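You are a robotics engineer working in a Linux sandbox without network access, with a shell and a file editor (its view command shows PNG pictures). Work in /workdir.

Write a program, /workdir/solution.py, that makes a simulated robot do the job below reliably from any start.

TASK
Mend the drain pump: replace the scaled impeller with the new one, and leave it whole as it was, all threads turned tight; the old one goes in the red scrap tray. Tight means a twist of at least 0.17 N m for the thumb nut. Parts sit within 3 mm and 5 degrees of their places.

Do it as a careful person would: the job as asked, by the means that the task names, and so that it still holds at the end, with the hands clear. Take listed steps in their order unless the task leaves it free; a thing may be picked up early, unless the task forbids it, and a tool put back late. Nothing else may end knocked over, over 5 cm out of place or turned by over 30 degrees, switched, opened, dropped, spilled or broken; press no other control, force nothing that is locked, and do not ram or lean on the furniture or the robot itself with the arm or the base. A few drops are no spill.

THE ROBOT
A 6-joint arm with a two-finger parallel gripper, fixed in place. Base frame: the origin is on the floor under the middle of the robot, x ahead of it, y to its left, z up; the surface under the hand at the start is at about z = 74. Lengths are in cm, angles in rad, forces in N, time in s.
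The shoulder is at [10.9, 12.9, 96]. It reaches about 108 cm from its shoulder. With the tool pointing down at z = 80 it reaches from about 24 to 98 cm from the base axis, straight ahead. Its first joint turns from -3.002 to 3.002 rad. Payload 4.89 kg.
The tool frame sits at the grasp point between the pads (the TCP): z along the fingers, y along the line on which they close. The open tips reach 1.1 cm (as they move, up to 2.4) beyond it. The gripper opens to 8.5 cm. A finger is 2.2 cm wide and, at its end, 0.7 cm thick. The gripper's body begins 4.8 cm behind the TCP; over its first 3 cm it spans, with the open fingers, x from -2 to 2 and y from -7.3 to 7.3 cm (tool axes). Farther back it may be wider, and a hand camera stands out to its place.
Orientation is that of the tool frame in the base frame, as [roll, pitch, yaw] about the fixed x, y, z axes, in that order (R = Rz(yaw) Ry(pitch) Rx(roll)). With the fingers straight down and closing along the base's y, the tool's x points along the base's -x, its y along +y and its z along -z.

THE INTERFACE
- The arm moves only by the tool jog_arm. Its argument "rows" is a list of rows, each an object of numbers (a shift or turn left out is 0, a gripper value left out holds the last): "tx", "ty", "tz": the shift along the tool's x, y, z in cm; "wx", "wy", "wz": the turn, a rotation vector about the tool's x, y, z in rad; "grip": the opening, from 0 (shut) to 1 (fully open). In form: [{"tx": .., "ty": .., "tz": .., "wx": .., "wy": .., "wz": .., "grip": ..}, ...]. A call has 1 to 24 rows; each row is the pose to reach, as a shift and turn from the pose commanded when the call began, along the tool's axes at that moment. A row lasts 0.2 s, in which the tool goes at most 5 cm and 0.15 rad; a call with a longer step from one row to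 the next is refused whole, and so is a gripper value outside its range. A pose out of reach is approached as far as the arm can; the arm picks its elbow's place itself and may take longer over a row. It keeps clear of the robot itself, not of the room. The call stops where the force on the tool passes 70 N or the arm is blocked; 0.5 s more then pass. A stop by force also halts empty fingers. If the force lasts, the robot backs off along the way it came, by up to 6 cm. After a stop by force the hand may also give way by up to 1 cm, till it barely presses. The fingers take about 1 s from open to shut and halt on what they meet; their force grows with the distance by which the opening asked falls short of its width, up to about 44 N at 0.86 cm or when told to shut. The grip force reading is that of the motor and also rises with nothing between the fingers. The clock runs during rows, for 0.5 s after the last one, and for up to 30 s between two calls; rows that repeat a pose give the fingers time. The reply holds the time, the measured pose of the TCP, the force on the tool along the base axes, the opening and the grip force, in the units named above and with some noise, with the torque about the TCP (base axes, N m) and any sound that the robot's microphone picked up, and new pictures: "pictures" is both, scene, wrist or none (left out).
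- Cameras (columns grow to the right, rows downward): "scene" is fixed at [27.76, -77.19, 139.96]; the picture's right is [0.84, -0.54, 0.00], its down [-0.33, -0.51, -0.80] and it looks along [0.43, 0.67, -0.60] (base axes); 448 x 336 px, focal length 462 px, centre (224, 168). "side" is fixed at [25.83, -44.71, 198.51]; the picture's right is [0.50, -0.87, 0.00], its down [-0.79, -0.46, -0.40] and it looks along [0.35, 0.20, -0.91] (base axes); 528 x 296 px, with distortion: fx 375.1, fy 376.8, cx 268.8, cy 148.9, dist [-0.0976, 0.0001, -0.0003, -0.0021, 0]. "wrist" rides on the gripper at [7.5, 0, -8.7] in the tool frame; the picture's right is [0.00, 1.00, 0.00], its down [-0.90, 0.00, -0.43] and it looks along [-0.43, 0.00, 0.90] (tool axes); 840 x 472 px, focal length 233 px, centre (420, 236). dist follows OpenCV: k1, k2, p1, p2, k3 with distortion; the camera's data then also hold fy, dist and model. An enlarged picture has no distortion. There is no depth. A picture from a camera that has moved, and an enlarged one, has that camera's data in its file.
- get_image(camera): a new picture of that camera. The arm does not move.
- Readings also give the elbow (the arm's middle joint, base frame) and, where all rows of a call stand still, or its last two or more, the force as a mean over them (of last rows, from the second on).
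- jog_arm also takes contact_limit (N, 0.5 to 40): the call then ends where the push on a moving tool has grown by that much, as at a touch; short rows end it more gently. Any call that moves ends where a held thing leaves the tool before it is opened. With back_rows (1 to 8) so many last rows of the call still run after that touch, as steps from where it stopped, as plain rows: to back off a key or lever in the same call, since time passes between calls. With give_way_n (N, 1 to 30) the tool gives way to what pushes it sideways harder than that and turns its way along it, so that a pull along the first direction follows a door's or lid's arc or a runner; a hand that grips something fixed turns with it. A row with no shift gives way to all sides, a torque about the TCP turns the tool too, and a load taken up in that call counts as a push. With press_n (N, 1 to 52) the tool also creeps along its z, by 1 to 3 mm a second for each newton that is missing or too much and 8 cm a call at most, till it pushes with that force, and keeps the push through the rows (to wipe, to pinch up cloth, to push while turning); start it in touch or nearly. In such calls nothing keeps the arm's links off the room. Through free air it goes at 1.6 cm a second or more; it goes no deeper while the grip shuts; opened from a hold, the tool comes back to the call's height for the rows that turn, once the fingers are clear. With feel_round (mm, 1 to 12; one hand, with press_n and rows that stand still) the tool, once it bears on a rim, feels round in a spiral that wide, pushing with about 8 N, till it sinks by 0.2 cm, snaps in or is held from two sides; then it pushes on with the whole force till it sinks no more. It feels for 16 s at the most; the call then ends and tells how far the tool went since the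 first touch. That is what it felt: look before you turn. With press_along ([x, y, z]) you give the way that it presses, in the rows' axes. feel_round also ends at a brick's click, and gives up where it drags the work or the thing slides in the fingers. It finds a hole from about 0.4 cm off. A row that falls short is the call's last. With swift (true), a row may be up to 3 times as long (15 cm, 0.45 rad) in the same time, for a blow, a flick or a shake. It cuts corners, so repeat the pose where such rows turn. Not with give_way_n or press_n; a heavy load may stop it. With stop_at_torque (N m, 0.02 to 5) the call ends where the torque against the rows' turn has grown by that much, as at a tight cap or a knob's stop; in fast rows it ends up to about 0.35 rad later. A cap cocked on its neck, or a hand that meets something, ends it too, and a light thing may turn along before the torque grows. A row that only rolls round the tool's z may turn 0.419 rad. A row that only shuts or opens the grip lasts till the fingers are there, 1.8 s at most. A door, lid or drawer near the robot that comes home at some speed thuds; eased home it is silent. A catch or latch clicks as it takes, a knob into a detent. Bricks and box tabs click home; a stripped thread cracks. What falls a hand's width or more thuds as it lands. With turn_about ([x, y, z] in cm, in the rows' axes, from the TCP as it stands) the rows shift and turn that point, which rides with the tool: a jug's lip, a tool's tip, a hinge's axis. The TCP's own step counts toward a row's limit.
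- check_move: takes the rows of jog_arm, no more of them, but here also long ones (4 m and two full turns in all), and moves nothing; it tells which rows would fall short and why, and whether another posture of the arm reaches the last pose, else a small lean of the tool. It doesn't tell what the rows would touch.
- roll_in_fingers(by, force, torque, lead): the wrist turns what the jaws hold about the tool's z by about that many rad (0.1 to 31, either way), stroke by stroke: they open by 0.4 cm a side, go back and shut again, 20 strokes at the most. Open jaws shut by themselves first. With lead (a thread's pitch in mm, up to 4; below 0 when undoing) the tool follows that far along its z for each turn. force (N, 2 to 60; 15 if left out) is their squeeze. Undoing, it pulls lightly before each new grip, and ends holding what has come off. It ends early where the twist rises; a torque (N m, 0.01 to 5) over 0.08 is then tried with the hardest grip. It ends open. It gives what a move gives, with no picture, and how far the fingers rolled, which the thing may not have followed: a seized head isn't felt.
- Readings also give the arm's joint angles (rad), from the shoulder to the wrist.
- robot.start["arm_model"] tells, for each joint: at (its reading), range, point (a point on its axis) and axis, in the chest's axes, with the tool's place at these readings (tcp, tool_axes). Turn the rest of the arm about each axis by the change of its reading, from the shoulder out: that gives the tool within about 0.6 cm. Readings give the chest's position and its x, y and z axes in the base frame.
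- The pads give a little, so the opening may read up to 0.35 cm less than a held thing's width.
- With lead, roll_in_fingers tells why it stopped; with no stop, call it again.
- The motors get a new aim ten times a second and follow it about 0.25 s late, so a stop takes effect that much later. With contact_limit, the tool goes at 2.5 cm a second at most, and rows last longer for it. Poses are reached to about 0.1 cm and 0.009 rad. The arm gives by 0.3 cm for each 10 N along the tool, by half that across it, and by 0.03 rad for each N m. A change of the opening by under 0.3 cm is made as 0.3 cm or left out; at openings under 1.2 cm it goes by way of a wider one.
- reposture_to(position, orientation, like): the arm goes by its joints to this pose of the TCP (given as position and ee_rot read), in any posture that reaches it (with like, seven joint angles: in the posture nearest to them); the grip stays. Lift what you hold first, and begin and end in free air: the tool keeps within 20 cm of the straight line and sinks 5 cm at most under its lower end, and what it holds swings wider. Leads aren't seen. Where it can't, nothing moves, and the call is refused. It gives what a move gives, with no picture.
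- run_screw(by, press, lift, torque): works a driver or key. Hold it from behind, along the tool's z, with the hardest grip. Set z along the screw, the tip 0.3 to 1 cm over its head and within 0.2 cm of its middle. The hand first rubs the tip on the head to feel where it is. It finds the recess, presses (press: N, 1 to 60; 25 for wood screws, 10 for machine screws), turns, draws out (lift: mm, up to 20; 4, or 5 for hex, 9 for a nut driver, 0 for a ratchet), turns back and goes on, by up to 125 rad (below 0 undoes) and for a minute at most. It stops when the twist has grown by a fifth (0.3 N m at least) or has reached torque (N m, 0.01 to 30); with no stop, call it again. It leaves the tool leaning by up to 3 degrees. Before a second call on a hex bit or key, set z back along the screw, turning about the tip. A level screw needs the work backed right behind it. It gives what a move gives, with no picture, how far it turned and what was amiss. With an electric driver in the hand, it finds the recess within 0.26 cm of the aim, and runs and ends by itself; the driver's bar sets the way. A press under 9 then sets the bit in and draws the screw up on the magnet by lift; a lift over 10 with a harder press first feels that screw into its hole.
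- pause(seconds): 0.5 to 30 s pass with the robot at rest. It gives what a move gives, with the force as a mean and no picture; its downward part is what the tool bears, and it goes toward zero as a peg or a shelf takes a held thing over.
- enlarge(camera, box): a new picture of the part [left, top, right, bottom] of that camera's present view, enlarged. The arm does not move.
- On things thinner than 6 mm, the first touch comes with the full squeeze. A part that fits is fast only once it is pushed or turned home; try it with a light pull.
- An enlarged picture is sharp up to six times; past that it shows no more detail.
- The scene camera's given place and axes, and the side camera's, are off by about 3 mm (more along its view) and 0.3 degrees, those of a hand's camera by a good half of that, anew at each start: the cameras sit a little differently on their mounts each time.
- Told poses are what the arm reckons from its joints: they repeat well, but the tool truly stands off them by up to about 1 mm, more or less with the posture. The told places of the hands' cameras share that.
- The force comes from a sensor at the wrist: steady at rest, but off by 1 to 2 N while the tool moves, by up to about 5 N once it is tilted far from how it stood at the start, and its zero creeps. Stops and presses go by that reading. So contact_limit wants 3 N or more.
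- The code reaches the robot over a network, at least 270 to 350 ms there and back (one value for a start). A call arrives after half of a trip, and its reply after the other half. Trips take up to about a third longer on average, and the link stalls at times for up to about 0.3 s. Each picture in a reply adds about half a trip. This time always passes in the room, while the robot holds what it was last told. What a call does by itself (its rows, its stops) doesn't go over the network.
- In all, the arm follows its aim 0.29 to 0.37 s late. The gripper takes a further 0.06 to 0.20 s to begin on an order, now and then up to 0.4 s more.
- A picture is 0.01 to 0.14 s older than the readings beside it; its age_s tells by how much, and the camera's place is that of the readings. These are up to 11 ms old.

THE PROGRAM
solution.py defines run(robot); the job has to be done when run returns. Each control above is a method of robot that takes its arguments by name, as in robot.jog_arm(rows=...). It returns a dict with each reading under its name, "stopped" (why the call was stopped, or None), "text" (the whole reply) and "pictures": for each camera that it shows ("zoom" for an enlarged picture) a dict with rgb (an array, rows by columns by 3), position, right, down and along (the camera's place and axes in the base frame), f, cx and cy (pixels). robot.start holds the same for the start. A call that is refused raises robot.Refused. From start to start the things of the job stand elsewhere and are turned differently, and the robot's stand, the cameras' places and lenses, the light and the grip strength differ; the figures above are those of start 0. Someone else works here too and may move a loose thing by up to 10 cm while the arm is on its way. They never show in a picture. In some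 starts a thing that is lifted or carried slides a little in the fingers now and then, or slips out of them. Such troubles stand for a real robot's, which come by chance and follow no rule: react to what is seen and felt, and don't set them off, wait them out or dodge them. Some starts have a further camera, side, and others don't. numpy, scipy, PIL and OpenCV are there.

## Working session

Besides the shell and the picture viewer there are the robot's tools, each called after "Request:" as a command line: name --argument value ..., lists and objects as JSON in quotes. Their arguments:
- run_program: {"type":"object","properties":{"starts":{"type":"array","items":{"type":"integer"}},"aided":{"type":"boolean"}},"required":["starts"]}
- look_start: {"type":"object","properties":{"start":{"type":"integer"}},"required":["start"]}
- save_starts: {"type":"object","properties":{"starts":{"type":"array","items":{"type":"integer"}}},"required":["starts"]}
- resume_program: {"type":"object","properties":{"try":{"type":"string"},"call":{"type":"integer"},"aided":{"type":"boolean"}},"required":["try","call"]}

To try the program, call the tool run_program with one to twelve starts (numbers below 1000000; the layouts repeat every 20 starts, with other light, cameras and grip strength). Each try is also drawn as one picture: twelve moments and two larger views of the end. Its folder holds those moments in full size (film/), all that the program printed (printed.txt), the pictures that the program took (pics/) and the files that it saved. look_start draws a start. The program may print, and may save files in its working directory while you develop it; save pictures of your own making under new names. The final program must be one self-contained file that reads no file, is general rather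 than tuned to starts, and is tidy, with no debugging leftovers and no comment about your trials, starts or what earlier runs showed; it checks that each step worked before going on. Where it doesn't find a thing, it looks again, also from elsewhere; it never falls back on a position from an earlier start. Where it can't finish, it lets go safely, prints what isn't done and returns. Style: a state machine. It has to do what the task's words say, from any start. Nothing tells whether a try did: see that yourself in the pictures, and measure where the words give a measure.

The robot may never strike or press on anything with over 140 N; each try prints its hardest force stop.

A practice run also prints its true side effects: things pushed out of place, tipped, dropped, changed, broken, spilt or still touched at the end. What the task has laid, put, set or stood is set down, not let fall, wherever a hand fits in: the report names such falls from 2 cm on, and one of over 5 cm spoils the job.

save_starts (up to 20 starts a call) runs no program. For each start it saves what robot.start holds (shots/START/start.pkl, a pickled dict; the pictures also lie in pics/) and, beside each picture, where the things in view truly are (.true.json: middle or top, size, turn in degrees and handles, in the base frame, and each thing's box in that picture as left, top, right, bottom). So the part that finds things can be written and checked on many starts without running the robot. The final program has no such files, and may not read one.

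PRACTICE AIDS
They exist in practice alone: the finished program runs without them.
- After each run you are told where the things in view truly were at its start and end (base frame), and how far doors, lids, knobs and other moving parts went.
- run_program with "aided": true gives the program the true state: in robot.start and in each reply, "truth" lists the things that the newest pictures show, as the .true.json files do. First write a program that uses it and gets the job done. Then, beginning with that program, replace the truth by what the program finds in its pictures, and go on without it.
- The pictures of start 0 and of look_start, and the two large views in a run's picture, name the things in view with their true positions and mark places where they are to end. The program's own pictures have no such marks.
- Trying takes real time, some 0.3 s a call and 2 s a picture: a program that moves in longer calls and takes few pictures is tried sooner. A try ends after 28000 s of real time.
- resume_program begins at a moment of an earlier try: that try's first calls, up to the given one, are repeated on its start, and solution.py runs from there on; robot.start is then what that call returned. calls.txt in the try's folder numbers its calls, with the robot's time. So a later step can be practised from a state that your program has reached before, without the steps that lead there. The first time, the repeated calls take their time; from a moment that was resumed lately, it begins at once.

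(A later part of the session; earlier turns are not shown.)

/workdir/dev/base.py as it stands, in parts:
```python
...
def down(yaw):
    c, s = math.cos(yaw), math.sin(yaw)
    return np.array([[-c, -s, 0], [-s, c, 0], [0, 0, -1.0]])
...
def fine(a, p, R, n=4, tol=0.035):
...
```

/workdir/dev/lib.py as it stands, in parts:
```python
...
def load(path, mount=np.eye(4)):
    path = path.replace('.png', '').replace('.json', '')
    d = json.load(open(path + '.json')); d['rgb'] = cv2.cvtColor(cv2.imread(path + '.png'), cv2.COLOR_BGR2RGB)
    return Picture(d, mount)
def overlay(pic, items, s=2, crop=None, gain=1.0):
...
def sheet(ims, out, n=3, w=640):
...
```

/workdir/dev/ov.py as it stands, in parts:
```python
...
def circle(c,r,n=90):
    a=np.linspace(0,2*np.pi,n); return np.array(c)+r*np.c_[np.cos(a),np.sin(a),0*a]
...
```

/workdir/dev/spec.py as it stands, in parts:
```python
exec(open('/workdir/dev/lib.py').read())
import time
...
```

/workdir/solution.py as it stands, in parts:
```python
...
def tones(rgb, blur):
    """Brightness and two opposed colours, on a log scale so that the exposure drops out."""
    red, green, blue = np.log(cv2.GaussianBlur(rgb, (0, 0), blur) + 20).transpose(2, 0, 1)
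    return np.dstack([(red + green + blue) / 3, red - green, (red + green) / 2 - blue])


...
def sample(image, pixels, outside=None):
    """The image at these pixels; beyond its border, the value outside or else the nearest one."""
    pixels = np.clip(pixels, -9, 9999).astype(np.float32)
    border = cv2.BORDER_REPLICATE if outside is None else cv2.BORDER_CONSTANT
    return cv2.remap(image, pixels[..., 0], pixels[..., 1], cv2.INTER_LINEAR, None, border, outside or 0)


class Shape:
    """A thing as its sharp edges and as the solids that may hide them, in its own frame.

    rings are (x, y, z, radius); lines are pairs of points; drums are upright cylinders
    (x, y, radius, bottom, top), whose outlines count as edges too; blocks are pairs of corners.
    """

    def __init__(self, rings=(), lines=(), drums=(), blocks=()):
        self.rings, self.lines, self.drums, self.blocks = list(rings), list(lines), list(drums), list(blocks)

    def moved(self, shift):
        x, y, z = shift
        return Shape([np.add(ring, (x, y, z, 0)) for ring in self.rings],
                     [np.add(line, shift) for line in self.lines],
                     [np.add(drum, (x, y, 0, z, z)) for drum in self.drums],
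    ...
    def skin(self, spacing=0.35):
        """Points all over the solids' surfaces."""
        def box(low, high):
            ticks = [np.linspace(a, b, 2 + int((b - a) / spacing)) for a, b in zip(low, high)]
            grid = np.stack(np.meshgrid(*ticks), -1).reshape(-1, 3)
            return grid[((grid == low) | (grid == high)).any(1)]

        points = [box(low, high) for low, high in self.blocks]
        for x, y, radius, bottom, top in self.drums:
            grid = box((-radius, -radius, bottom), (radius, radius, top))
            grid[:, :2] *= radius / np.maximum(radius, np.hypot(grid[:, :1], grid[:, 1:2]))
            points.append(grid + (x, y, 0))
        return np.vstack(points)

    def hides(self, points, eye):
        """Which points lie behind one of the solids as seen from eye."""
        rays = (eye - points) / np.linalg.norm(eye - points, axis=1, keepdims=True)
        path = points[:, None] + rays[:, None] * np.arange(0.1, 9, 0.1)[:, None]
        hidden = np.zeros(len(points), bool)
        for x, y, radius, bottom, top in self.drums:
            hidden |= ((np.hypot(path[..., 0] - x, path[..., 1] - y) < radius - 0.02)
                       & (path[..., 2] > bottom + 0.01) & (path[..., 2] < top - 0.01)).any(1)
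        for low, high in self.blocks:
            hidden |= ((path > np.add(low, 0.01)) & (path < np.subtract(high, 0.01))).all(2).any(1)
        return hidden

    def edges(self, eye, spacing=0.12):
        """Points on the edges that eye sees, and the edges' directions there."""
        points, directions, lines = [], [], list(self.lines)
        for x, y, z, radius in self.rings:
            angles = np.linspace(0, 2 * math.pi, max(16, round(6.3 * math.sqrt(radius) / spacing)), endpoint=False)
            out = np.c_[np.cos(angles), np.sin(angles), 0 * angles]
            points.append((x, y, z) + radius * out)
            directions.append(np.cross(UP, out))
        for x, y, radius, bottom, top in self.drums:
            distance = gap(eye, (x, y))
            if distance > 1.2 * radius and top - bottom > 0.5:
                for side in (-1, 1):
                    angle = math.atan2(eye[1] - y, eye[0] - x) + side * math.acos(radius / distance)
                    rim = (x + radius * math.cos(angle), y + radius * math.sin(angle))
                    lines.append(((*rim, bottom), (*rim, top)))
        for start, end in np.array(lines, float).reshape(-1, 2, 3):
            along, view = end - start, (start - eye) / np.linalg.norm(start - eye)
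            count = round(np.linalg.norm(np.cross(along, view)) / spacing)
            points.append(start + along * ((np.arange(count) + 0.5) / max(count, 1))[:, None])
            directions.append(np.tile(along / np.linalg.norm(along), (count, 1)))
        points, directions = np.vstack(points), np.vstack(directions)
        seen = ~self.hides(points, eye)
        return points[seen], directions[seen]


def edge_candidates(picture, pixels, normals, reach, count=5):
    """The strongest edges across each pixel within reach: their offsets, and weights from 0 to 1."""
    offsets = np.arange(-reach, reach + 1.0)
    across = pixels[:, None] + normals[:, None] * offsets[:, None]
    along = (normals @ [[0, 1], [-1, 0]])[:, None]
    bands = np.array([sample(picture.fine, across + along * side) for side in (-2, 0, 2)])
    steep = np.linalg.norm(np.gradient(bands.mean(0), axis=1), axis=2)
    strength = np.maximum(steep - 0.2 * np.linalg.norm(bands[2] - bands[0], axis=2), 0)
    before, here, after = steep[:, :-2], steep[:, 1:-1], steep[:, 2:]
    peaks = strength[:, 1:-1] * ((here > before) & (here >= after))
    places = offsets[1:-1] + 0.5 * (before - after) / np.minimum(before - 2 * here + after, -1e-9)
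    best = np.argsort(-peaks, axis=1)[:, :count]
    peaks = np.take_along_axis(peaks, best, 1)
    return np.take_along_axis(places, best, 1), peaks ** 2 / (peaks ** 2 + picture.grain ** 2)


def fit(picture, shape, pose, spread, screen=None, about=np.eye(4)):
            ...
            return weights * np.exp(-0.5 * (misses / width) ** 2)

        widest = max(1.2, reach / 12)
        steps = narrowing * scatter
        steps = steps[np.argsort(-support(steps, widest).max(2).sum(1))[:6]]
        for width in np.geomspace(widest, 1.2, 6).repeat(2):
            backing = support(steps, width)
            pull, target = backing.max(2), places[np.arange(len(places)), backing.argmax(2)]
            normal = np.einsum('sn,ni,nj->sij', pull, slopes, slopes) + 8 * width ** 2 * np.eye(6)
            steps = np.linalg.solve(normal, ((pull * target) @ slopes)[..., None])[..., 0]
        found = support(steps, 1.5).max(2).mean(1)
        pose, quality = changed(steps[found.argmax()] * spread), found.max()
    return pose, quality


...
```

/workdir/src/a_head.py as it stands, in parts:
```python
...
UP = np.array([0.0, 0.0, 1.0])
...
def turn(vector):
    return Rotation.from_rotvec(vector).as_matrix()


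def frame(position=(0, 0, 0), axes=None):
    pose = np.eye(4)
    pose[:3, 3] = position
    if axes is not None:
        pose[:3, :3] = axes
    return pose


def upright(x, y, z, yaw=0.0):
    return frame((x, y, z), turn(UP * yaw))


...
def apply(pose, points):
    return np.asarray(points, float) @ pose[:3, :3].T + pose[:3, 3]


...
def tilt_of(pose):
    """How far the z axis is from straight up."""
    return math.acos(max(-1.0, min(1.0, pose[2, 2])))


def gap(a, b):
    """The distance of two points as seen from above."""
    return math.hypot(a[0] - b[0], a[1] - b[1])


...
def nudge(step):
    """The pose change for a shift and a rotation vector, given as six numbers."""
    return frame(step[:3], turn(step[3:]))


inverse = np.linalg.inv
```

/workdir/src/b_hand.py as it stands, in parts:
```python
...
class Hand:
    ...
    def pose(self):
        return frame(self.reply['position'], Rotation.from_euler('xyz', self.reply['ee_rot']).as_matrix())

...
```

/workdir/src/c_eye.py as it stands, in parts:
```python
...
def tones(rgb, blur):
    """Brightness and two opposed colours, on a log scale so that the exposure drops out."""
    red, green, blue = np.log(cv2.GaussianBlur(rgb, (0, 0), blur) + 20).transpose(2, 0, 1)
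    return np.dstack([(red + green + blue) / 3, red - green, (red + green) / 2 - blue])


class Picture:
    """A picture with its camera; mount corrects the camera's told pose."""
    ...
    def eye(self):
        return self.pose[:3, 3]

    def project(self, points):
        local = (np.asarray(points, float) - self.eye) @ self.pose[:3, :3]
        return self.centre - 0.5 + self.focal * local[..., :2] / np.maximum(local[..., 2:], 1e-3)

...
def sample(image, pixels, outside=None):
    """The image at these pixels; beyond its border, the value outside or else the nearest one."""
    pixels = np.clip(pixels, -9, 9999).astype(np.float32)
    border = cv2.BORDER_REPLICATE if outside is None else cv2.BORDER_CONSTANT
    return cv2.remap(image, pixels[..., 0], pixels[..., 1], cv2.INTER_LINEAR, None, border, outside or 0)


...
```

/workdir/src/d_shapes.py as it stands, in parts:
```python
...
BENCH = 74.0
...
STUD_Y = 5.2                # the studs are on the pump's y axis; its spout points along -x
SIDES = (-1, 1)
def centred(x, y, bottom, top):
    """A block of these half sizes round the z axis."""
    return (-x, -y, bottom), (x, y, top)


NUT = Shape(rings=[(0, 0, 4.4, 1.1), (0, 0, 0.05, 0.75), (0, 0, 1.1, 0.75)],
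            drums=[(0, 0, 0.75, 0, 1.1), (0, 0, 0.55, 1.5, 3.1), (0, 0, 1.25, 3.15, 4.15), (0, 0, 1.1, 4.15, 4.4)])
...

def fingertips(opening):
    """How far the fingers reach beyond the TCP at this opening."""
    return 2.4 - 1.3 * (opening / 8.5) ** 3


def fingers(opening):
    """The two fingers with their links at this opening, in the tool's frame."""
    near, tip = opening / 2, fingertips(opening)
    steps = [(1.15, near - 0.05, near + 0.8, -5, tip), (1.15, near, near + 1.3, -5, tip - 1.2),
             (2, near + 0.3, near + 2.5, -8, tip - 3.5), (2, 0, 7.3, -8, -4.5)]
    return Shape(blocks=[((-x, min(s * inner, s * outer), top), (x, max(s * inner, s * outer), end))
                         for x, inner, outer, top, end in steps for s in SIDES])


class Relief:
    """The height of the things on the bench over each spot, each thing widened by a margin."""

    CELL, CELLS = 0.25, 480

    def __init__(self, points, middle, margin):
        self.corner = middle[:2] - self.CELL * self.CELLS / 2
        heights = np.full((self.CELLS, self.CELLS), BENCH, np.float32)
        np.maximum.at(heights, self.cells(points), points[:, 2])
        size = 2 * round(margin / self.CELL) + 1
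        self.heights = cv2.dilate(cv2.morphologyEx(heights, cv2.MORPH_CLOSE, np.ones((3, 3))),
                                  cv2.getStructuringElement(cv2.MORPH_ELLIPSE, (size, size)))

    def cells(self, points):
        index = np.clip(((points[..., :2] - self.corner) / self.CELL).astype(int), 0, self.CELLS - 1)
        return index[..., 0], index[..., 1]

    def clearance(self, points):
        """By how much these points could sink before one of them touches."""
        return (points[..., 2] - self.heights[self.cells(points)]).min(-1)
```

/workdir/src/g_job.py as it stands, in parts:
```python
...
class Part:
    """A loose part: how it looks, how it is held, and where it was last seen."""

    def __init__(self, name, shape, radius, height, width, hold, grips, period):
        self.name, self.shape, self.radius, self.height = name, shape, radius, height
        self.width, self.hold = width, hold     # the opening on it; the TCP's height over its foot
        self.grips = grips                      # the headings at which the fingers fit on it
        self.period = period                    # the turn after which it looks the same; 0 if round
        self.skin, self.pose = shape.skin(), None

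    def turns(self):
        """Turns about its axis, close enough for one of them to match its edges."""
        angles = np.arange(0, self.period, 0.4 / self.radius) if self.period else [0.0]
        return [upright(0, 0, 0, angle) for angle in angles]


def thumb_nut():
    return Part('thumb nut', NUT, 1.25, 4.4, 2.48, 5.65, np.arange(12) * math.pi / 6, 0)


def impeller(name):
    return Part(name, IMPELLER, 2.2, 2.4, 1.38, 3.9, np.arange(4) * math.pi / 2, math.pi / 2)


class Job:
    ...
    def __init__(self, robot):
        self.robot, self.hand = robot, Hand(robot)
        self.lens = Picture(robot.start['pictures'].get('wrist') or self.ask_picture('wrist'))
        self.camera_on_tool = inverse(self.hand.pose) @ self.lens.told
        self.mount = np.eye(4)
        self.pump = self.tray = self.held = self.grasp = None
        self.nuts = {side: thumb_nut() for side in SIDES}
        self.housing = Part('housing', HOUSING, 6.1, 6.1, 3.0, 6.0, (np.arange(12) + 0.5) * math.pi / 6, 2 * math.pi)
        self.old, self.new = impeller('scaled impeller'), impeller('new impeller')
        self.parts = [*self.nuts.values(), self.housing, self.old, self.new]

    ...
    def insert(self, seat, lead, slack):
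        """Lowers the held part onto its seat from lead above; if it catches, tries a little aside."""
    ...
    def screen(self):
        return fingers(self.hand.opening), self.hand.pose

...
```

```bash
cd /workdir; cat >> dev/lib.py <<'E'
def vload(run, name):
    d = np.load(f'{run}/{name}'); t = d['told']
    return Picture(dict(rgb=d['rgb'], position=t[:3, 3], right=t[:3, 0], down=t[:3, 1], along=t[:3, 2], f=float(d['f']), cx=d['c'][0], cy=d['c'][1]), np.load(f'{run}/mount.npy'))
def drops(pattern='runs/018_*'):
    for run in sorted(glob.glob('/workdir/' + pattern)):
        if os.path.exists(run + '/record.json'):
            for i, r in enumerate(json.load(open(run + '/record.json'))):
                r['run'] = run; r['id'] = run.split('/')[-1].replace('start', '') + f':{i}'; r['pump'] = np.load(run + '/pump.npy'); r['tray'] = np.load(run + '/tray.npy')
                yield r
E
cat > /tmp/v.py <<'E'
import sys; sys.path.insert(0,'/workdir/dev')
from lib import *
want=sys.argv[1].split(',')
ims=[]
for r in drops():
    if r['id'] in want:
        for n in r[sys.argv[2]]:
            p=vload(r['run'],n); im=p.rgb.astype(np.uint8).copy()
            if sys.argv[2]=='close':
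                c=p.project(r['truth']['centre']).astype(int); x=int(np.clip(c[0]-280,0,280)); im=im[:,x:x+560].copy()
            cv2.putText(im,r['id'],(4,20),0,0.7,(255,255,0),2); ims.append(im)
sheet(ims,'/tmp/m.png',int(sys.argv[3]),int(sys.argv[4]))
E
python3 /tmp/v.py 018_0:1,018_0:2,018_0:3,018_3:4,018_9:2,018_14:0,018_14:3,018_3:3 close 6 330
```

```text
(no output)
```

View /tmp/m.png

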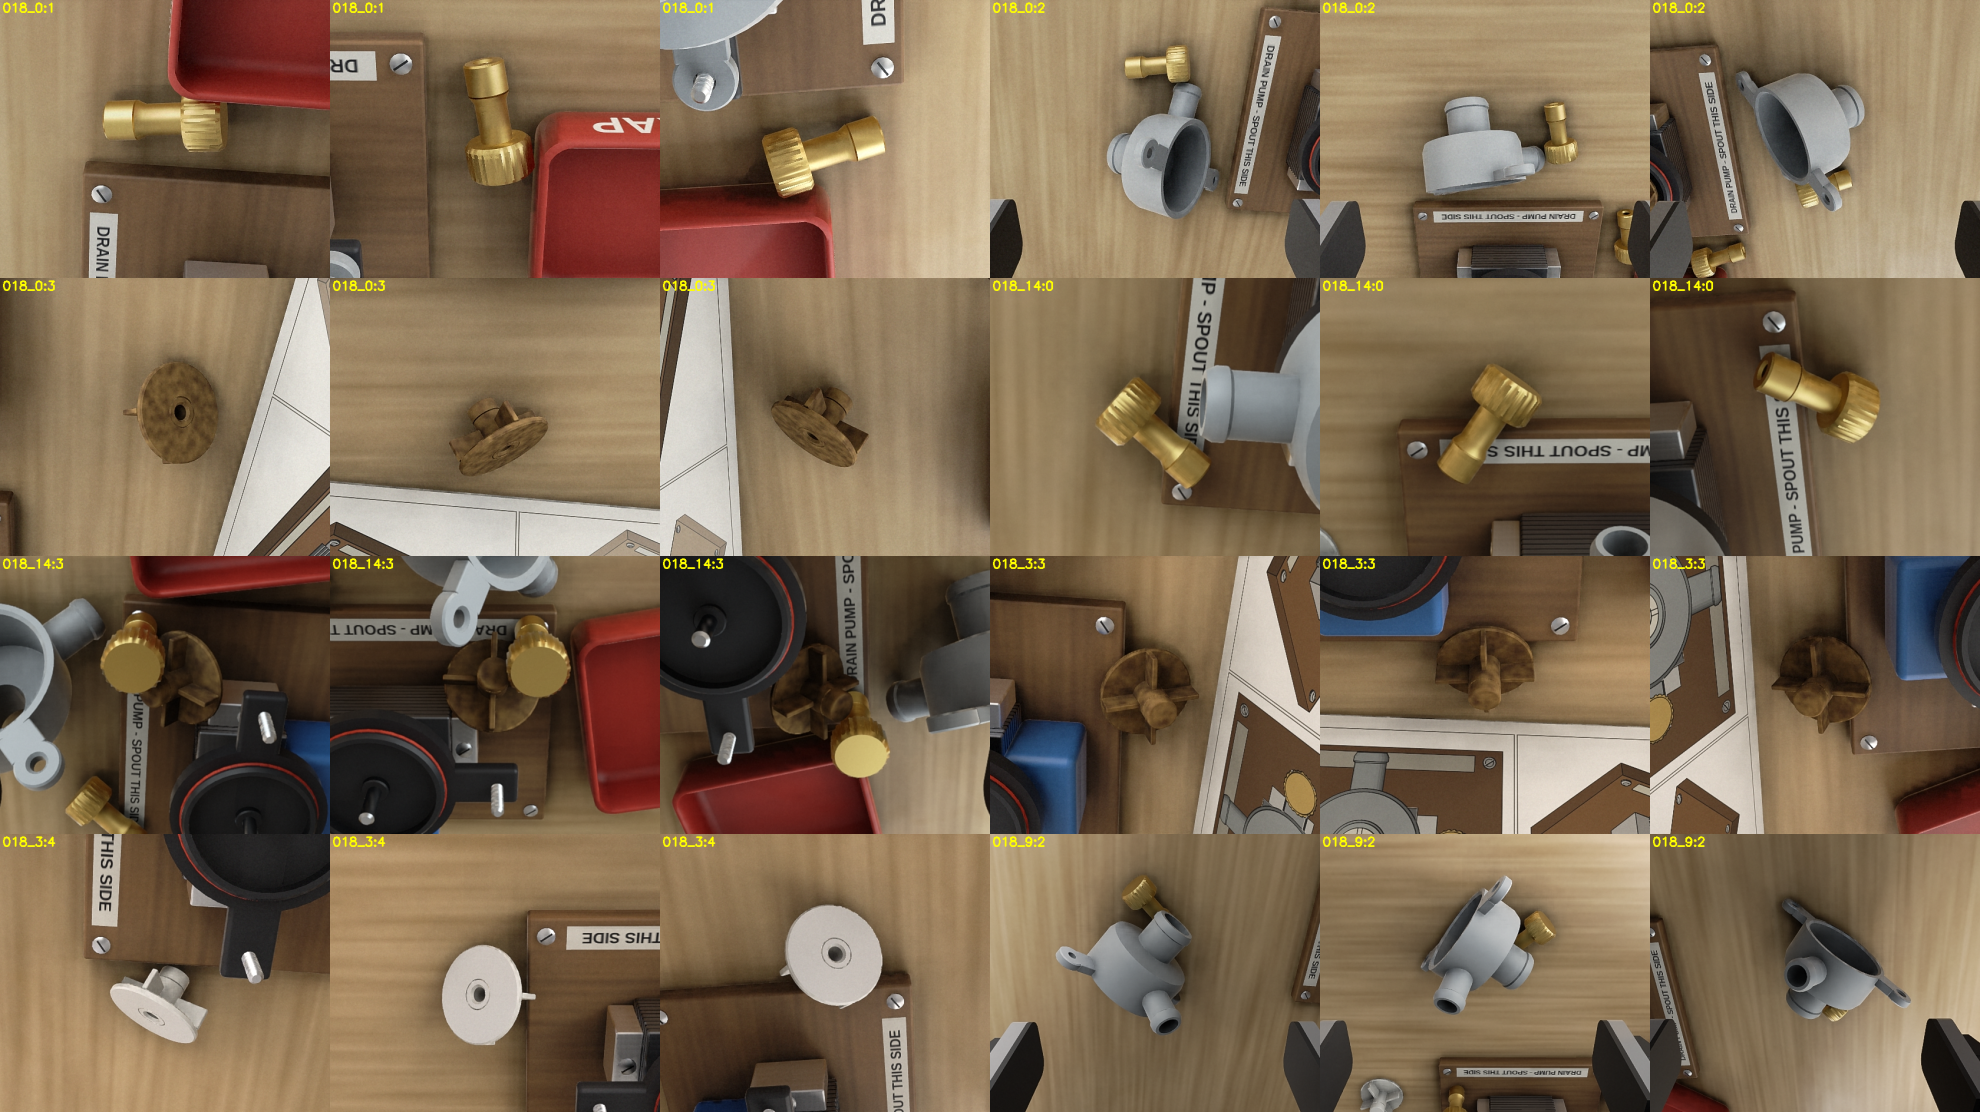

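```bash
cd /workdir; cat > /tmp/d.py <<'E'
import sys; sys.path.insert(0,'/workdir/dev')
from lib import *
want=sys.argv[1].split(',')
ims=[]
def change(a,b):
    ys,xs=np.mgrid[0:b.size[1],0:b.size[0]]
    rays=np.dstack([(xs+0.5-b.centre[0])/b.focal,(ys+0.5-b.centre[1])/b.focal,np.ones(xs.shape)])@b.pose[:3,:3].T
    P=b.eye+rays*((BENCH+1-b.eye[2])/np.minimum(rays[...,2:],-1e-3))
    d=tones(b.rgb,1.5)-sample(tones(a.rgb,1.5),a.project(P))
    d-=np.median(d.reshape(-1,3),0)
    return d
for r in drops():
    if r['id'] in want:
        for m,n in zip(r['before'],r['after']):
            a,b=vload(r['run'],m),vload(r['run'],n)
            d=change(a,b)
            im=np.clip(np.abs(d)*[400,1200,1200],0,255).astype(np.uint8).copy()
            c=b.project(r['truth']['centre']).astype(int); cv2.circle(im,tuple(c),70,(255,255,255),1)
            cv2.putText(im,r['id'],(4,20),0,0.7,(255,255,0),2); ims+= [b.rgb.astype(np.uint8),im]
sheet(ims,'/tmp/m.png',6,330)
E
python3 /tmp/d.py 018_0:1,018_0:3,018_3:0,018_3:3,018_14:3,018_16:1,018_9:4,018_5:3
```

```text
(no output)
```

View /tmp/m.png

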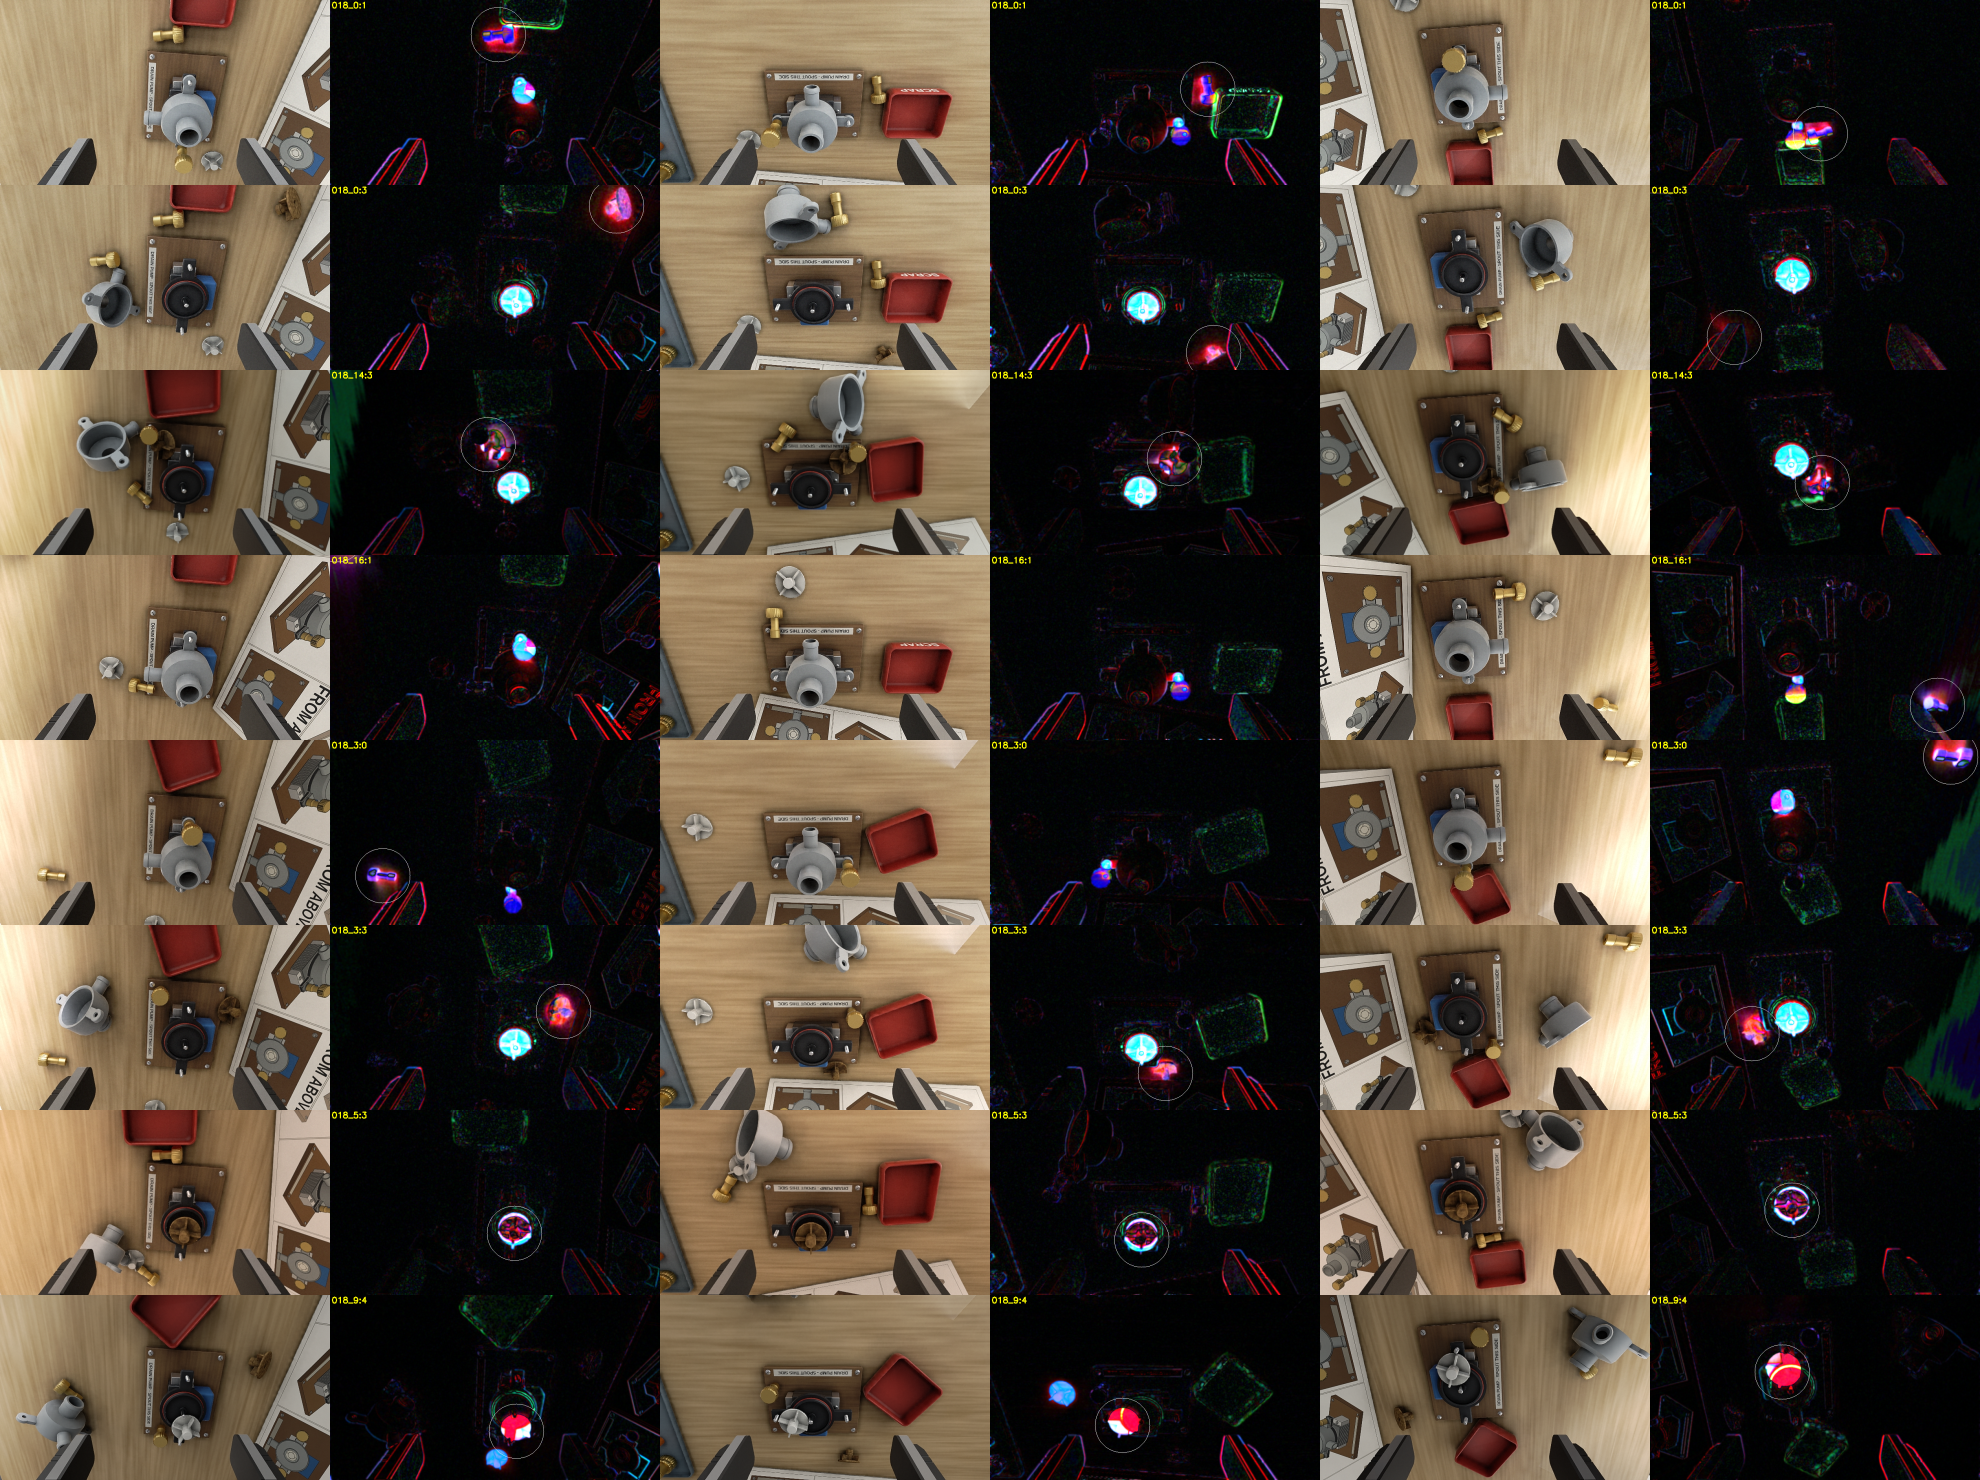

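```bash
cd /workdir; cat > src/c_eye.py <<'E'


# ---------------------------------------------------------------------------- shapes

class Shape:
    """A thing as its sharp edges and as the solids that may hide them, in its own frame.

    rings are (z, radius) round the z axis; lines are pairs of points; drums are cylinders
    (radius, bottom, top) on the z axis, whose outlines count as edges too; blocks are pairs of
    corners; limbs are further shapes, each with its pose.
    """

    def __init__(self, rings=(), lines=(), drums=(), blocks=(), limbs=()):
        self.rings, self.lines, self.drums, self.blocks = rings, lines, drums, blocks
        self.limbs = [(shape, pose, inverse(pose)) for shape, pose in limbs if pose is not None]

    def skin(self, spacing=0.35):
        """Points all over the solids' surfaces."""
        def box(low, high):
            ticks = [np.linspace(a, b, 2 + int((b - a) / spacing)) for a, b in zip(low, high)]
            grid = np.stack(np.meshgrid(*ticks), -1).reshape(-1, 3)
            return grid[((grid == low) | (grid == high)).any(1)]

        points = [box(low, high) for low, high in self.blocks]
        for radius, bottom, top in self.drums:
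            grid = box((-radius, -radius, bottom), (radius, radius, top))
            grid[:, :2] *= radius / np.maximum(radius, np.hypot(grid[:, :1], grid[:, 1:2]))
            points.append(grid)
        return np.vstack(points + [apply(pose, shape.skin(spacing)) for shape, pose, _ in self.limbs])

    def hides(self, points, eye):
        """Which points lie behind one of the solids as seen from eye."""
        rays = (eye - points) / np.linalg.norm(eye - points, axis=1, keepdims=True) + 1e-9
        hidden = np.zeros(len(points), bool)
        for low, high in self.blocks:
            ends = (np.add([low, high], [[0.01], [-0.01]])[:, None] - points) / rays
            hidden |= ends.max(0).min(1) > np.maximum(ends.min(0).max(1), 0.1)
        for radius, bottom, top in self.drums:
            ends = (np.array([[bottom + 0.01], [top - 0.01]]) - points[:, 2]) / rays[:, 2]
            square = (rays[:, :2] ** 2).sum(1)
            nearest = -(points[:, :2] * rays[:, :2]).sum(1) / square
            chord = np.sqrt(np.maximum(0, nearest ** 2 + ((radius - 0.02) ** 2 - (points[:, :2] ** 2).sum(1)) / square))
            hidden |= np.minimum(ends.max(0), nearest + chord) > np.maximum(ends.min(0), nearest - chord).clip(0.1)
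        for shape, _, into in self.limbs:
            hidden |= shape.hides(apply(into, points), apply(into, eye))
        return hidden

    def outline(self, eye, spacing):
        """Points on all edges, hidden or not, and the edges' directions there."""
        points, directions, lines = [np.zeros((0, 3))], [np.zeros((0, 3))], list(self.lines)
        for z, radius in self.rings:
            angles = np.linspace(0, 2 * math.pi, round(6.3 * math.sqrt(radius) / spacing), endpoint=False)
            points.append(np.c_[radius * np.cos(angles), radius * np.sin(angles), z + 0 * angles])
            directions.append(np.c_[-np.sin(angles), np.cos(angles), 0 * angles])
        for radius, bottom, top in self.drums:
            if gap(eye, (0, 0)) > 1.2 * radius and top - bottom > 0.5:
                for side in (-1, 1):
                    angle = math.atan2(eye[1], eye[0]) + side * math.acos(radius / gap(eye, (0, 0)))
                    lines.append([(radius * math.cos(angle), radius * math.sin(angle), z) for z in (bottom, top)])
        for start, end in np.array(lines, float).reshape(-1, 2, 3):
            along, view = end - start, (start - eye) / np.linalg.norm(start - eye)
            count = round(math.sqrt(max(0.0, along @ along - (along @ view) ** 2)) / spacing)
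            points.append(start + along * ((np.arange(count) + 0.5) / max(count, 1))[:, None])
            directions.append(np.tile(along / np.linalg.norm(along), (count, 1)))
        for shape, pose, into in self.limbs:
            more, ways = shape.outline(apply(into, eye), spacing)
            points.append(apply(pose, more))
            directions.append(ways @ into[:3, :3])
        return np.vstack(points), np.vstack(directions)

    def edges(self, eye, spacing=0.12):
        """Points on the edges that eye sees, and the edges' directions there."""
        points, directions = self.outline(eye, spacing)
        seen = ~self.hides(points, eye)
        return points[seen], directions[seen]


# ---------------------------------------------------------------------------- pictures

def tones(rgb, blur):
    """Brightness and two opposed colours, on a log scale so that the exposure drops out."""
    red, green, blue = np.log(cv2.GaussianBlur(rgb, (0, 0), blur) + 20).transpose(2, 0, 1)
    return np.dstack([(red + green + blue) / 3, red - green, (red + green) / 2 - blue])


def sample(image, pixels, outside=None):
    """The image at these pixels; beyond its border, the value outside or else the nearest one."""
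    pixels = np.clip(pixels, -9, 9999).astype(np.float32)
    border = cv2.BORDER_REPLICATE if outside is None else cv2.BORDER_CONSTANT
    return cv2.remap(image, pixels, None, cv2.INTER_LINEAR, None, border, outside or 0)


class Picture:
    """A picture with its camera; mount corrects the camera's told pose, and screen stands in its way."""

    def __init__(self, data, mount=np.eye(4), screen=Shape()):
        self.rgb, self.screen = np.asarray(data['rgb'], np.float32), screen
        axes = np.array([data['right'], data['down'], data['along']], float).T
        self.told = frame(data['position'], Rotation.from_matrix(axes).as_matrix())
        self.pose = self.told @ mount
        self.focal, self.centre = data['f'], np.array([data['cx'], data['cy']], float)
        self.size = np.array(self.rgb.shape[1::-1])
        self.fine = tones(self.rgb, 1.0)
        self.grain = 0.002 + 2.0 * np.median(np.linalg.norm(np.diff(self.fine[::3], axis=1), axis=2))

    @property
    def eye(self):
        return self.pose[:3, 3]

    def project(self, points):
        local = (np.asarray(points, float) - self.eye) @ self.pose[:3, :3]
        return self.centre - 0.5 + self.focal * local[..., :2] / np.maximum(local[..., 2:], 1e-3)

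    def at_height(self, pixels, z):
        flat = (np.asarray(pixels) + 0.5 - self.centre) / self.focal
        rays = flat @ self.pose[:3, :2].T + self.pose[:3, 2]
        return self.eye + rays * (z - self.eye[2]) / np.minimum(rays[..., 2:], -1e-3)

    def shows(self, points, margin=2):
        pixels = self.project(points)
        return np.all((pixels >= margin) & (pixels < self.size - 1 - margin), axis=-1)

    def trace(self, points, directions):
        """Where points on edges are in the picture, and the unit normals of the edges there."""
        pixels = self.project(points)
        normals = (self.project(points + 0.01 * directions) - pixels) @ [[0, -1], [1, 0]]
        return pixels, normals / (np.linalg.norm(normals, axis=1, keepdims=True) + 1e-12)
E
cat > src/d_fit.py <<'E'


def edge_candidates(picture, pixels, normals, reach, count=5):
    """The strongest edges across each pixel within reach: their offsets, and weights from 0 to 1."""
    offsets = np.arange(-reach, reach + 1.0)
    across = pixels[:, None] + normals[:, None] * offsets[:, None]
    along = (normals @ [[0, 1], [-1, 0]])[:, None]
    bands = np.array([sample(picture.fine, across + along * side) for side in (-2, 0, 2)])
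    steep = np.linalg.norm(np.gradient(bands.mean(0), axis=1), axis=2)
    strength = np.maximum(steep - 0.2 * np.linalg.norm(bands[2] - bands[0], axis=2), 0)
    before, here, after = steep[:, :-2], steep[:, 1:-1], steep[:, 2:]
    peaks = strength[:, 1:-1] * ((here > before) & (here >= after))
    places = offsets[1:-1] + 0.5 * (before - after) / np.minimum(before - 2 * here + after, -1e-9)
    best = np.argsort(-peaks, axis=1)[:, :count]
    peaks = np.take_along_axis(peaks, best, 1)
    return np.take_along_axis(places, best, 1), peaks ** 2 / (peaks ** 2 + picture.grain ** 2)


def fit(pictures, shape, pose, spread, about=np.eye(4)):
    """Shifts and turns pose, by about spread at most, till the shape's edges lie on the pictures'.

    spread is taken along and round the axes of about, a frame that rides with the shape. Gives the
    pose, and the share of edges found.
    """
    def changed(step):
        return pose @ about @ nudge(step) @ inverse(about)

    def evidence(picture, narrowing):
        points, directions = shape.edges(apply(inverse(pose), picture.eye))
        keep = picture.shows(apply(pose, points)) & ~picture.screen.hides(apply(pose, points), picture.eye)
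        if keep.sum() < max(20, 0.35 * len(keep)):
            return None
        points = points[keep]
        pixels, normals = picture.trace(apply(pose, points), directions[keep] @ pose[:3, :3].T)
        slopes = np.array([((picture.project(apply(changed(step), points)) - pixels) * normals).sum(1)
                           for step in np.diag(1e-3 * spread)]).T / 1e-3
        reach = int(min(narrowing * np.abs(slopes).sum(1).max() + 5, 90))
        return slopes, *edge_candidates(picture, pixels, normals, reach), [reach]

    def support(steps, width):
        return weights * np.exp(-0.5 * (((steps @ slopes.T)[..., None] - places) / width) ** 2)

    spread, quality = np.asarray(spread, float), 0.0
    scatter = np.random.default_rng(0).uniform(-1, 1, (600, 6))
    scatter[0] = 0
    for narrowing in (1.0, 0.25):
        seen = [found for found in (evidence(picture, narrowing) for picture in pictures) if found]
        if 2 * len(seen) <= len(pictures):
            return pose, 0.0
        slopes, places, weights, reaches = map(np.concatenate, zip(*seen))
        widest = max(1.2, reaches.max() / 12)
        steps = narrowing * scatter
        steps = steps[np.argsort(-support(steps, widest).max(2).sum(1))[:6]]
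        for width in np.geomspace(widest, 1.2, 6).repeat(2):
            backing = support(steps, width)
            pull, target = backing.max(2), places[np.arange(len(places)), backing.argmax(2)]
            normal = np.einsum('sn,ni,nj->sij', pull, slopes, slopes) + 8 * width ** 2 * np.eye(6)
            steps = np.linalg.solve(normal, ((pull * target) @ slopes)[..., None])[..., 0]
        found = support(steps, 1.5).max(2).mean(1)
        pose, quality = changed(steps[found.argmax()] * spread), found.max()
    return pose, quality
E
cat > src/d_sweep.py <<'E'


def bearing_field(picture, point, coarseness):
    """At each pixel the normal of the edge there, as a doubled angle, of length 0 to 1."""
    scale = coarseness * picture.focal / np.linalg.norm(point - picture.eye)
    image = tones(picture.rgb, max(0.6, 0.05 * scale))
    dx, dy = (cv2.Sobel(image, cv2.CV_32F, *order) / 8 for order in ((1, 0), (0, 1)))
    tensor = np.dstack([(dx * dx - dy * dy).sum(2), 2 * (dx * dy).sum(2), (dx * dx + dy * dy).sum(2)])
    tensor = cv2.GaussianBlur(tensor, (0, 0), max(0.6, 0.07 * scale))
    return tensor[..., :2] / (tensor[..., 2:] + 3 * np.median(tensor[..., 2]) + 1e-6)


def lattice(half, step, tall=0.0):
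    """Shifts that fill a square, or a box that reaches tall up and down."""
    level, upward = (np.arange(-round(size / step), round(size / step) + 1) * step for size in (half, tall))
    return np.stack(np.meshgrid(level, level, upward), -1).reshape(-1, 3)


def sweep(pictures, shape, poses, shifts, coarseness=1.0):
    """Tries each pose at all these shifts. Gives (score, pose) for each at its best, best first."""
    fields = [bearing_field(picture, poses[0][:3, 3], coarseness) for picture in pictures]
    found = []
    for pose in poses:
        scores = np.zeros(len(shifts))
        for picture, field in zip(pictures, fields):
            points, directions = shape.edges(apply(inverse(pose), picture.eye), spacing=0.3)
            points = apply(pose, points)
            pixels, normals = picture.trace(points, directions @ pose[:3, :3].T)
            doubled = np.c_[normals[:, 0] ** 2 - normals[:, 1] ** 2, 2 * normals.prod(1)].astype(np.float32)
            middle = points.mean(0)
            moved = (picture.project(middle + shifts) - picture.project(middle)).astype(np.float32)
            seen = sample(field, pixels.astype(np.float32) + moved[:, None], outside=0)
            scores += seen.reshape(len(shifts), -1) @ doubled.ravel() / len(points)
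        found.append((scores.max() / len(pictures), frame(shifts[scores.argmax()]) @ pose))
    return sorted(found, key=lambda item: -item[0])
E
python3 - <<'E'
s=open('/workdir/src/d_shapes.py').read()
i=s.index('NUT = Shape'); j=s.index('def fingertips')
s=s[:i]+'''def pair(shape, y, z=0.0):
    """Limbs for a shape on both sides, the second one turned round."""
    return [(shape, upright(0, y, z)), (shape, upright(0, -y, z, math.pi))]


NUT = Shape(rings=[(4.4, 1.1), (0.05, 0.75), (1.1, 0.75), (0, 0.25), (3.1, 1.2)],
            drums=[(0.75, 0, 1.1), (0.55, 1.5, 3.1), (1.25, 3.15, 4.15), (1.1, 4.15, 4.4)])
HOUSING_BODY = Shape(rings=[(6.1, 1.14), (6.1, 1.44), (3.24, 3.3), (0.1, 3.5), (0, 3.0)],
                     drums=[(3.5, 0, 2.85), (3.25, 2.85, 3.2), (1.46, 3.3, 6.1)])
EAR = Shape(rings=[(0.58, 0.29), (0.58, 0.89), (0, 0.29), (0, 0.89)], drums=[(0.88, 0.02, 0.5)],
            lines=[((s * 0.76, -1.5, z), (s * 0.76, -0.6, z)) for s in SIDES for z in (0, 0.56)],
            blocks=[((-0.74, -1.8, 0), (0.74, 0, 0.55))])
SPOUT = Shape(rings=[(5.9, 0.9), (5.9, 0.7)], drums=[(0.98, 3.5, 5.85)])
HOUSING = Shape(limbs=[(HOUSING_BODY, frame()), (SPOUT, frame((0, 0, 1.6), turn((0, -math.pi / 2, 0))))]
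                + pair(EAR, STUD_Y))
ROTOR = Shape(rings=[(0.15, 2.22), (2.28, 0.71), (0, 0.33), (0, 0.72)], drums=[(0.72, 0.2, 2.28), (2.2, 0.02, 0.14)])
VANE = Shape(lines=[((0.9, s * 0.1, 1.28), (2.15, s * 0.1, 1.28)) for s in SIDES] + [((2.2, 0, 0.2), (2.2, 0, 1.28))],
             blocks=[((0, -0.1, 0.02), (2.18, 0.1, 1.28))])
IMPELLER = Shape(limbs=[(ROTOR, frame())] + [(VANE, upright(0, 0, 0, n * math.pi / 2)) for n in range(4)])
CLOSED_PUMP = Shape(limbs=[(HOUSING, frame())] + pair(NUT, STUD_Y, 0.6))
PUMP_BODY = Shape(drums=[(3.4, -1.3, 0), (0.3, 0, 1.9)], limbs=pair(Shape(drums=[(0.25, 0, 1.6)]), STUD_Y),
                  blocks=[centred(6.3, 8, -6, -4.8), centred(2.8, 3.1, -4.8, -1.2), centred(1.7, 4.2, -4.8, -1.3),
                          ((2.6, -2.4, -4.8), (4.9, 2.4, -1.5)), centred(0.9, 6.1, -0.6, 0)])
TRAY = Shape(blocks=[centred(5, 4.25, -0.4, 0), ((4.7, -4.25, 0), (5, 4.25, 2.6)), ((-5, -4.25, 0), (-4.7, 4.25, 2.6))],
             limbs=pair(Shape(blocks=[centred(5, 0.15, 0, 2.6)]), 4.1))
WRIST = Shape(drums=[(4.5, -20, -8)], blocks=[centred(2, 7.3, -8, -4.5), ((5.5, -4.6, -12), (9.5, 4.6, -7.5))])


'''+s[j:]
i=s.index('def fingers(opening)'); j=s.index('class Relief')
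s=s[:i]+'''def fingers(opening):
    """The two fingers with their links at this opening, in the tool's frame."""
    tip = fingertips(opening)
    finger = Shape(blocks=[((-1.15, -0.05, -5), (1.15, 0.8, tip)), ((-1.15, 0, -5), (1.15, 1.3, tip - 1.2)),
                           ((-2, 0.3, -8), (2, 2.5, tip - 3.5))])
    return Shape(limbs=pair(finger, opening / 2))


'''+s[j:]
open('/workdir/src/d_shapes.py','w').write(s)
E
cat > src/e_pose.py <<'E'


def attitudes(count):
    """Turns that point the z axis in so many directions, evenly spread."""
    tilts = np.arccos(1 - 2 * np.arange(count) / (count - 1))
    return [frame(axes=turn(UP * 2.39996 * n) @ turn((0, tilt, 0))) for n, tilt in enumerate(tilts)]


def find_pose(pictures, part, point, half):
    """The pose of a part that lies anyhow with its middle near point, and the share of edges found."""
    middle = frame((0, 0, part.height / 2))
    poses = [frame(point) @ attitude @ inverse(middle) for attitude in attitudes(300)]
    guesses = []
    for _, pose in sweep(pictures, part.core, poses, lattice(half, half / 6, half), coarseness=half):
        if all(pose[:3, 2] @ other[:3, 2] < 0.92 for other in guesses) and len(guesses) < 5:
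            guesses.append(pose)
    found = []
    for pose in guesses:
        pose = fit(pictures, part.core, pose, (0.3, 0.3, 0.3, 0.12, 0.12, 0), middle)[0]
        pose = sweep(pictures, part.shape, [pose @ spin for spin in part.turns()], lattice(0.1, 0.1, 0.1))[0][1]
        found.append(fit(pictures, part.shape, pose, (0.15, 0.15, 0.15, 0.06, 0.06, 0.1 * bool(part.period)), middle))
    return max(found, key=lambda item: item[1])
E
python3 - <<'E'
s=open('/workdir/src/g_job.py').read()
s=s.replace("    def __init__(self, name, shape, radius, height, width, hold, grips, period):\n        self.name, self.shape,","    def __init__(self, name, shape, core, radius, height, width, hold, grips, period):\n        self.core = core\n        self.name, self.shape,")
s=s.replace("Part('thumb nut', NUT,","Part('thumb nut', NUT, NUT,").replace("Part(name, IMPELLER,","Part(name, IMPELLER, ROTOR,").replace("Part('housing', HOUSING,","Part('housing', HOUSING, HOUSING_BODY,")
open('/workdir/src/g_job.py','w').write(s)
E
cat > /tmp/t.py <<'E'
import sys,time; sys.path.insert(0,'/workdir/dev')
from lib import *
want=sys.argv[1].split(',') if len(sys.argv)>1 and sys.argv[1]!='all' else None
PARTS={'thumb nut':thumb_nut(),'housing':Part('housing', HOUSING, HOUSING_BODY, 6.1, 6.1, 3.0, 6.0, [], 2*math.pi),'new impeller':impeller('n'),'scaled impeller':impeller('s')}
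rng=np.random.default_rng(1); ims=[]; out={}
for r in drops():
    if (want and r['id'] not in want) or not r['truth']: continue
    part=PARTS[r['part']]; pics=[vload(r['run'],n) for n in r['close']]
    for p in pics: p.screen=Shape(limbs=[(PUMP_BODY,r['pump']),(TRAY,r['tray'])])
    c=np.array(r['truth']['centre']); t=time.time()
    half=1.2 if part.shape is not HOUSING else 2.0
    pose,q=find_pose(pics,part,c+rng.uniform(-0.5,0.5,3),half)
    m=apply(pose,(-1.2*(part.shape is HOUSING),0,part.height/2))
    print(r['id'],r['part'][:7],f"q={q:.2f} err={np.round(m-c,2)} tilt={math.degrees(tilt_of(pose)):.0f}/{r['truth']['tilt']} low={apply(pose,part.skin)[:,2].min():.2f} t={time.time()-t:.1f}",flush=True)
    out[r['id']]=pose.tolist()
    if want: ims+=[overlay(p,[(part.shape,pose)],s=2,crop=20,gain=1.3) for p in pics]
if want: sheet(ims,'/tmp/m.png',3 if len(want)<4 else 6,500 if len(want)<4 else 330)
else: json.dump(out,open('/workdir/dev/poses.json','w'))
E
python3 /tmp/t.py 018_0:1,018_0:2,018_3:4
```

```text
018_0:1 thumb n q=0.59 err=[ 0.01 -0.06 -0.06] tilt=81/81 low=73.95 t=4.5
018_0:2 housing q=0.63 err=[-0.01 -0.04 -0.01] tilt=124/124 low=74.02 t=8.8
018_3:4 new imp q=0.71 err=[-0.01  0.02 -0.15] tilt=133/133 low=73.85 t=3.7
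```

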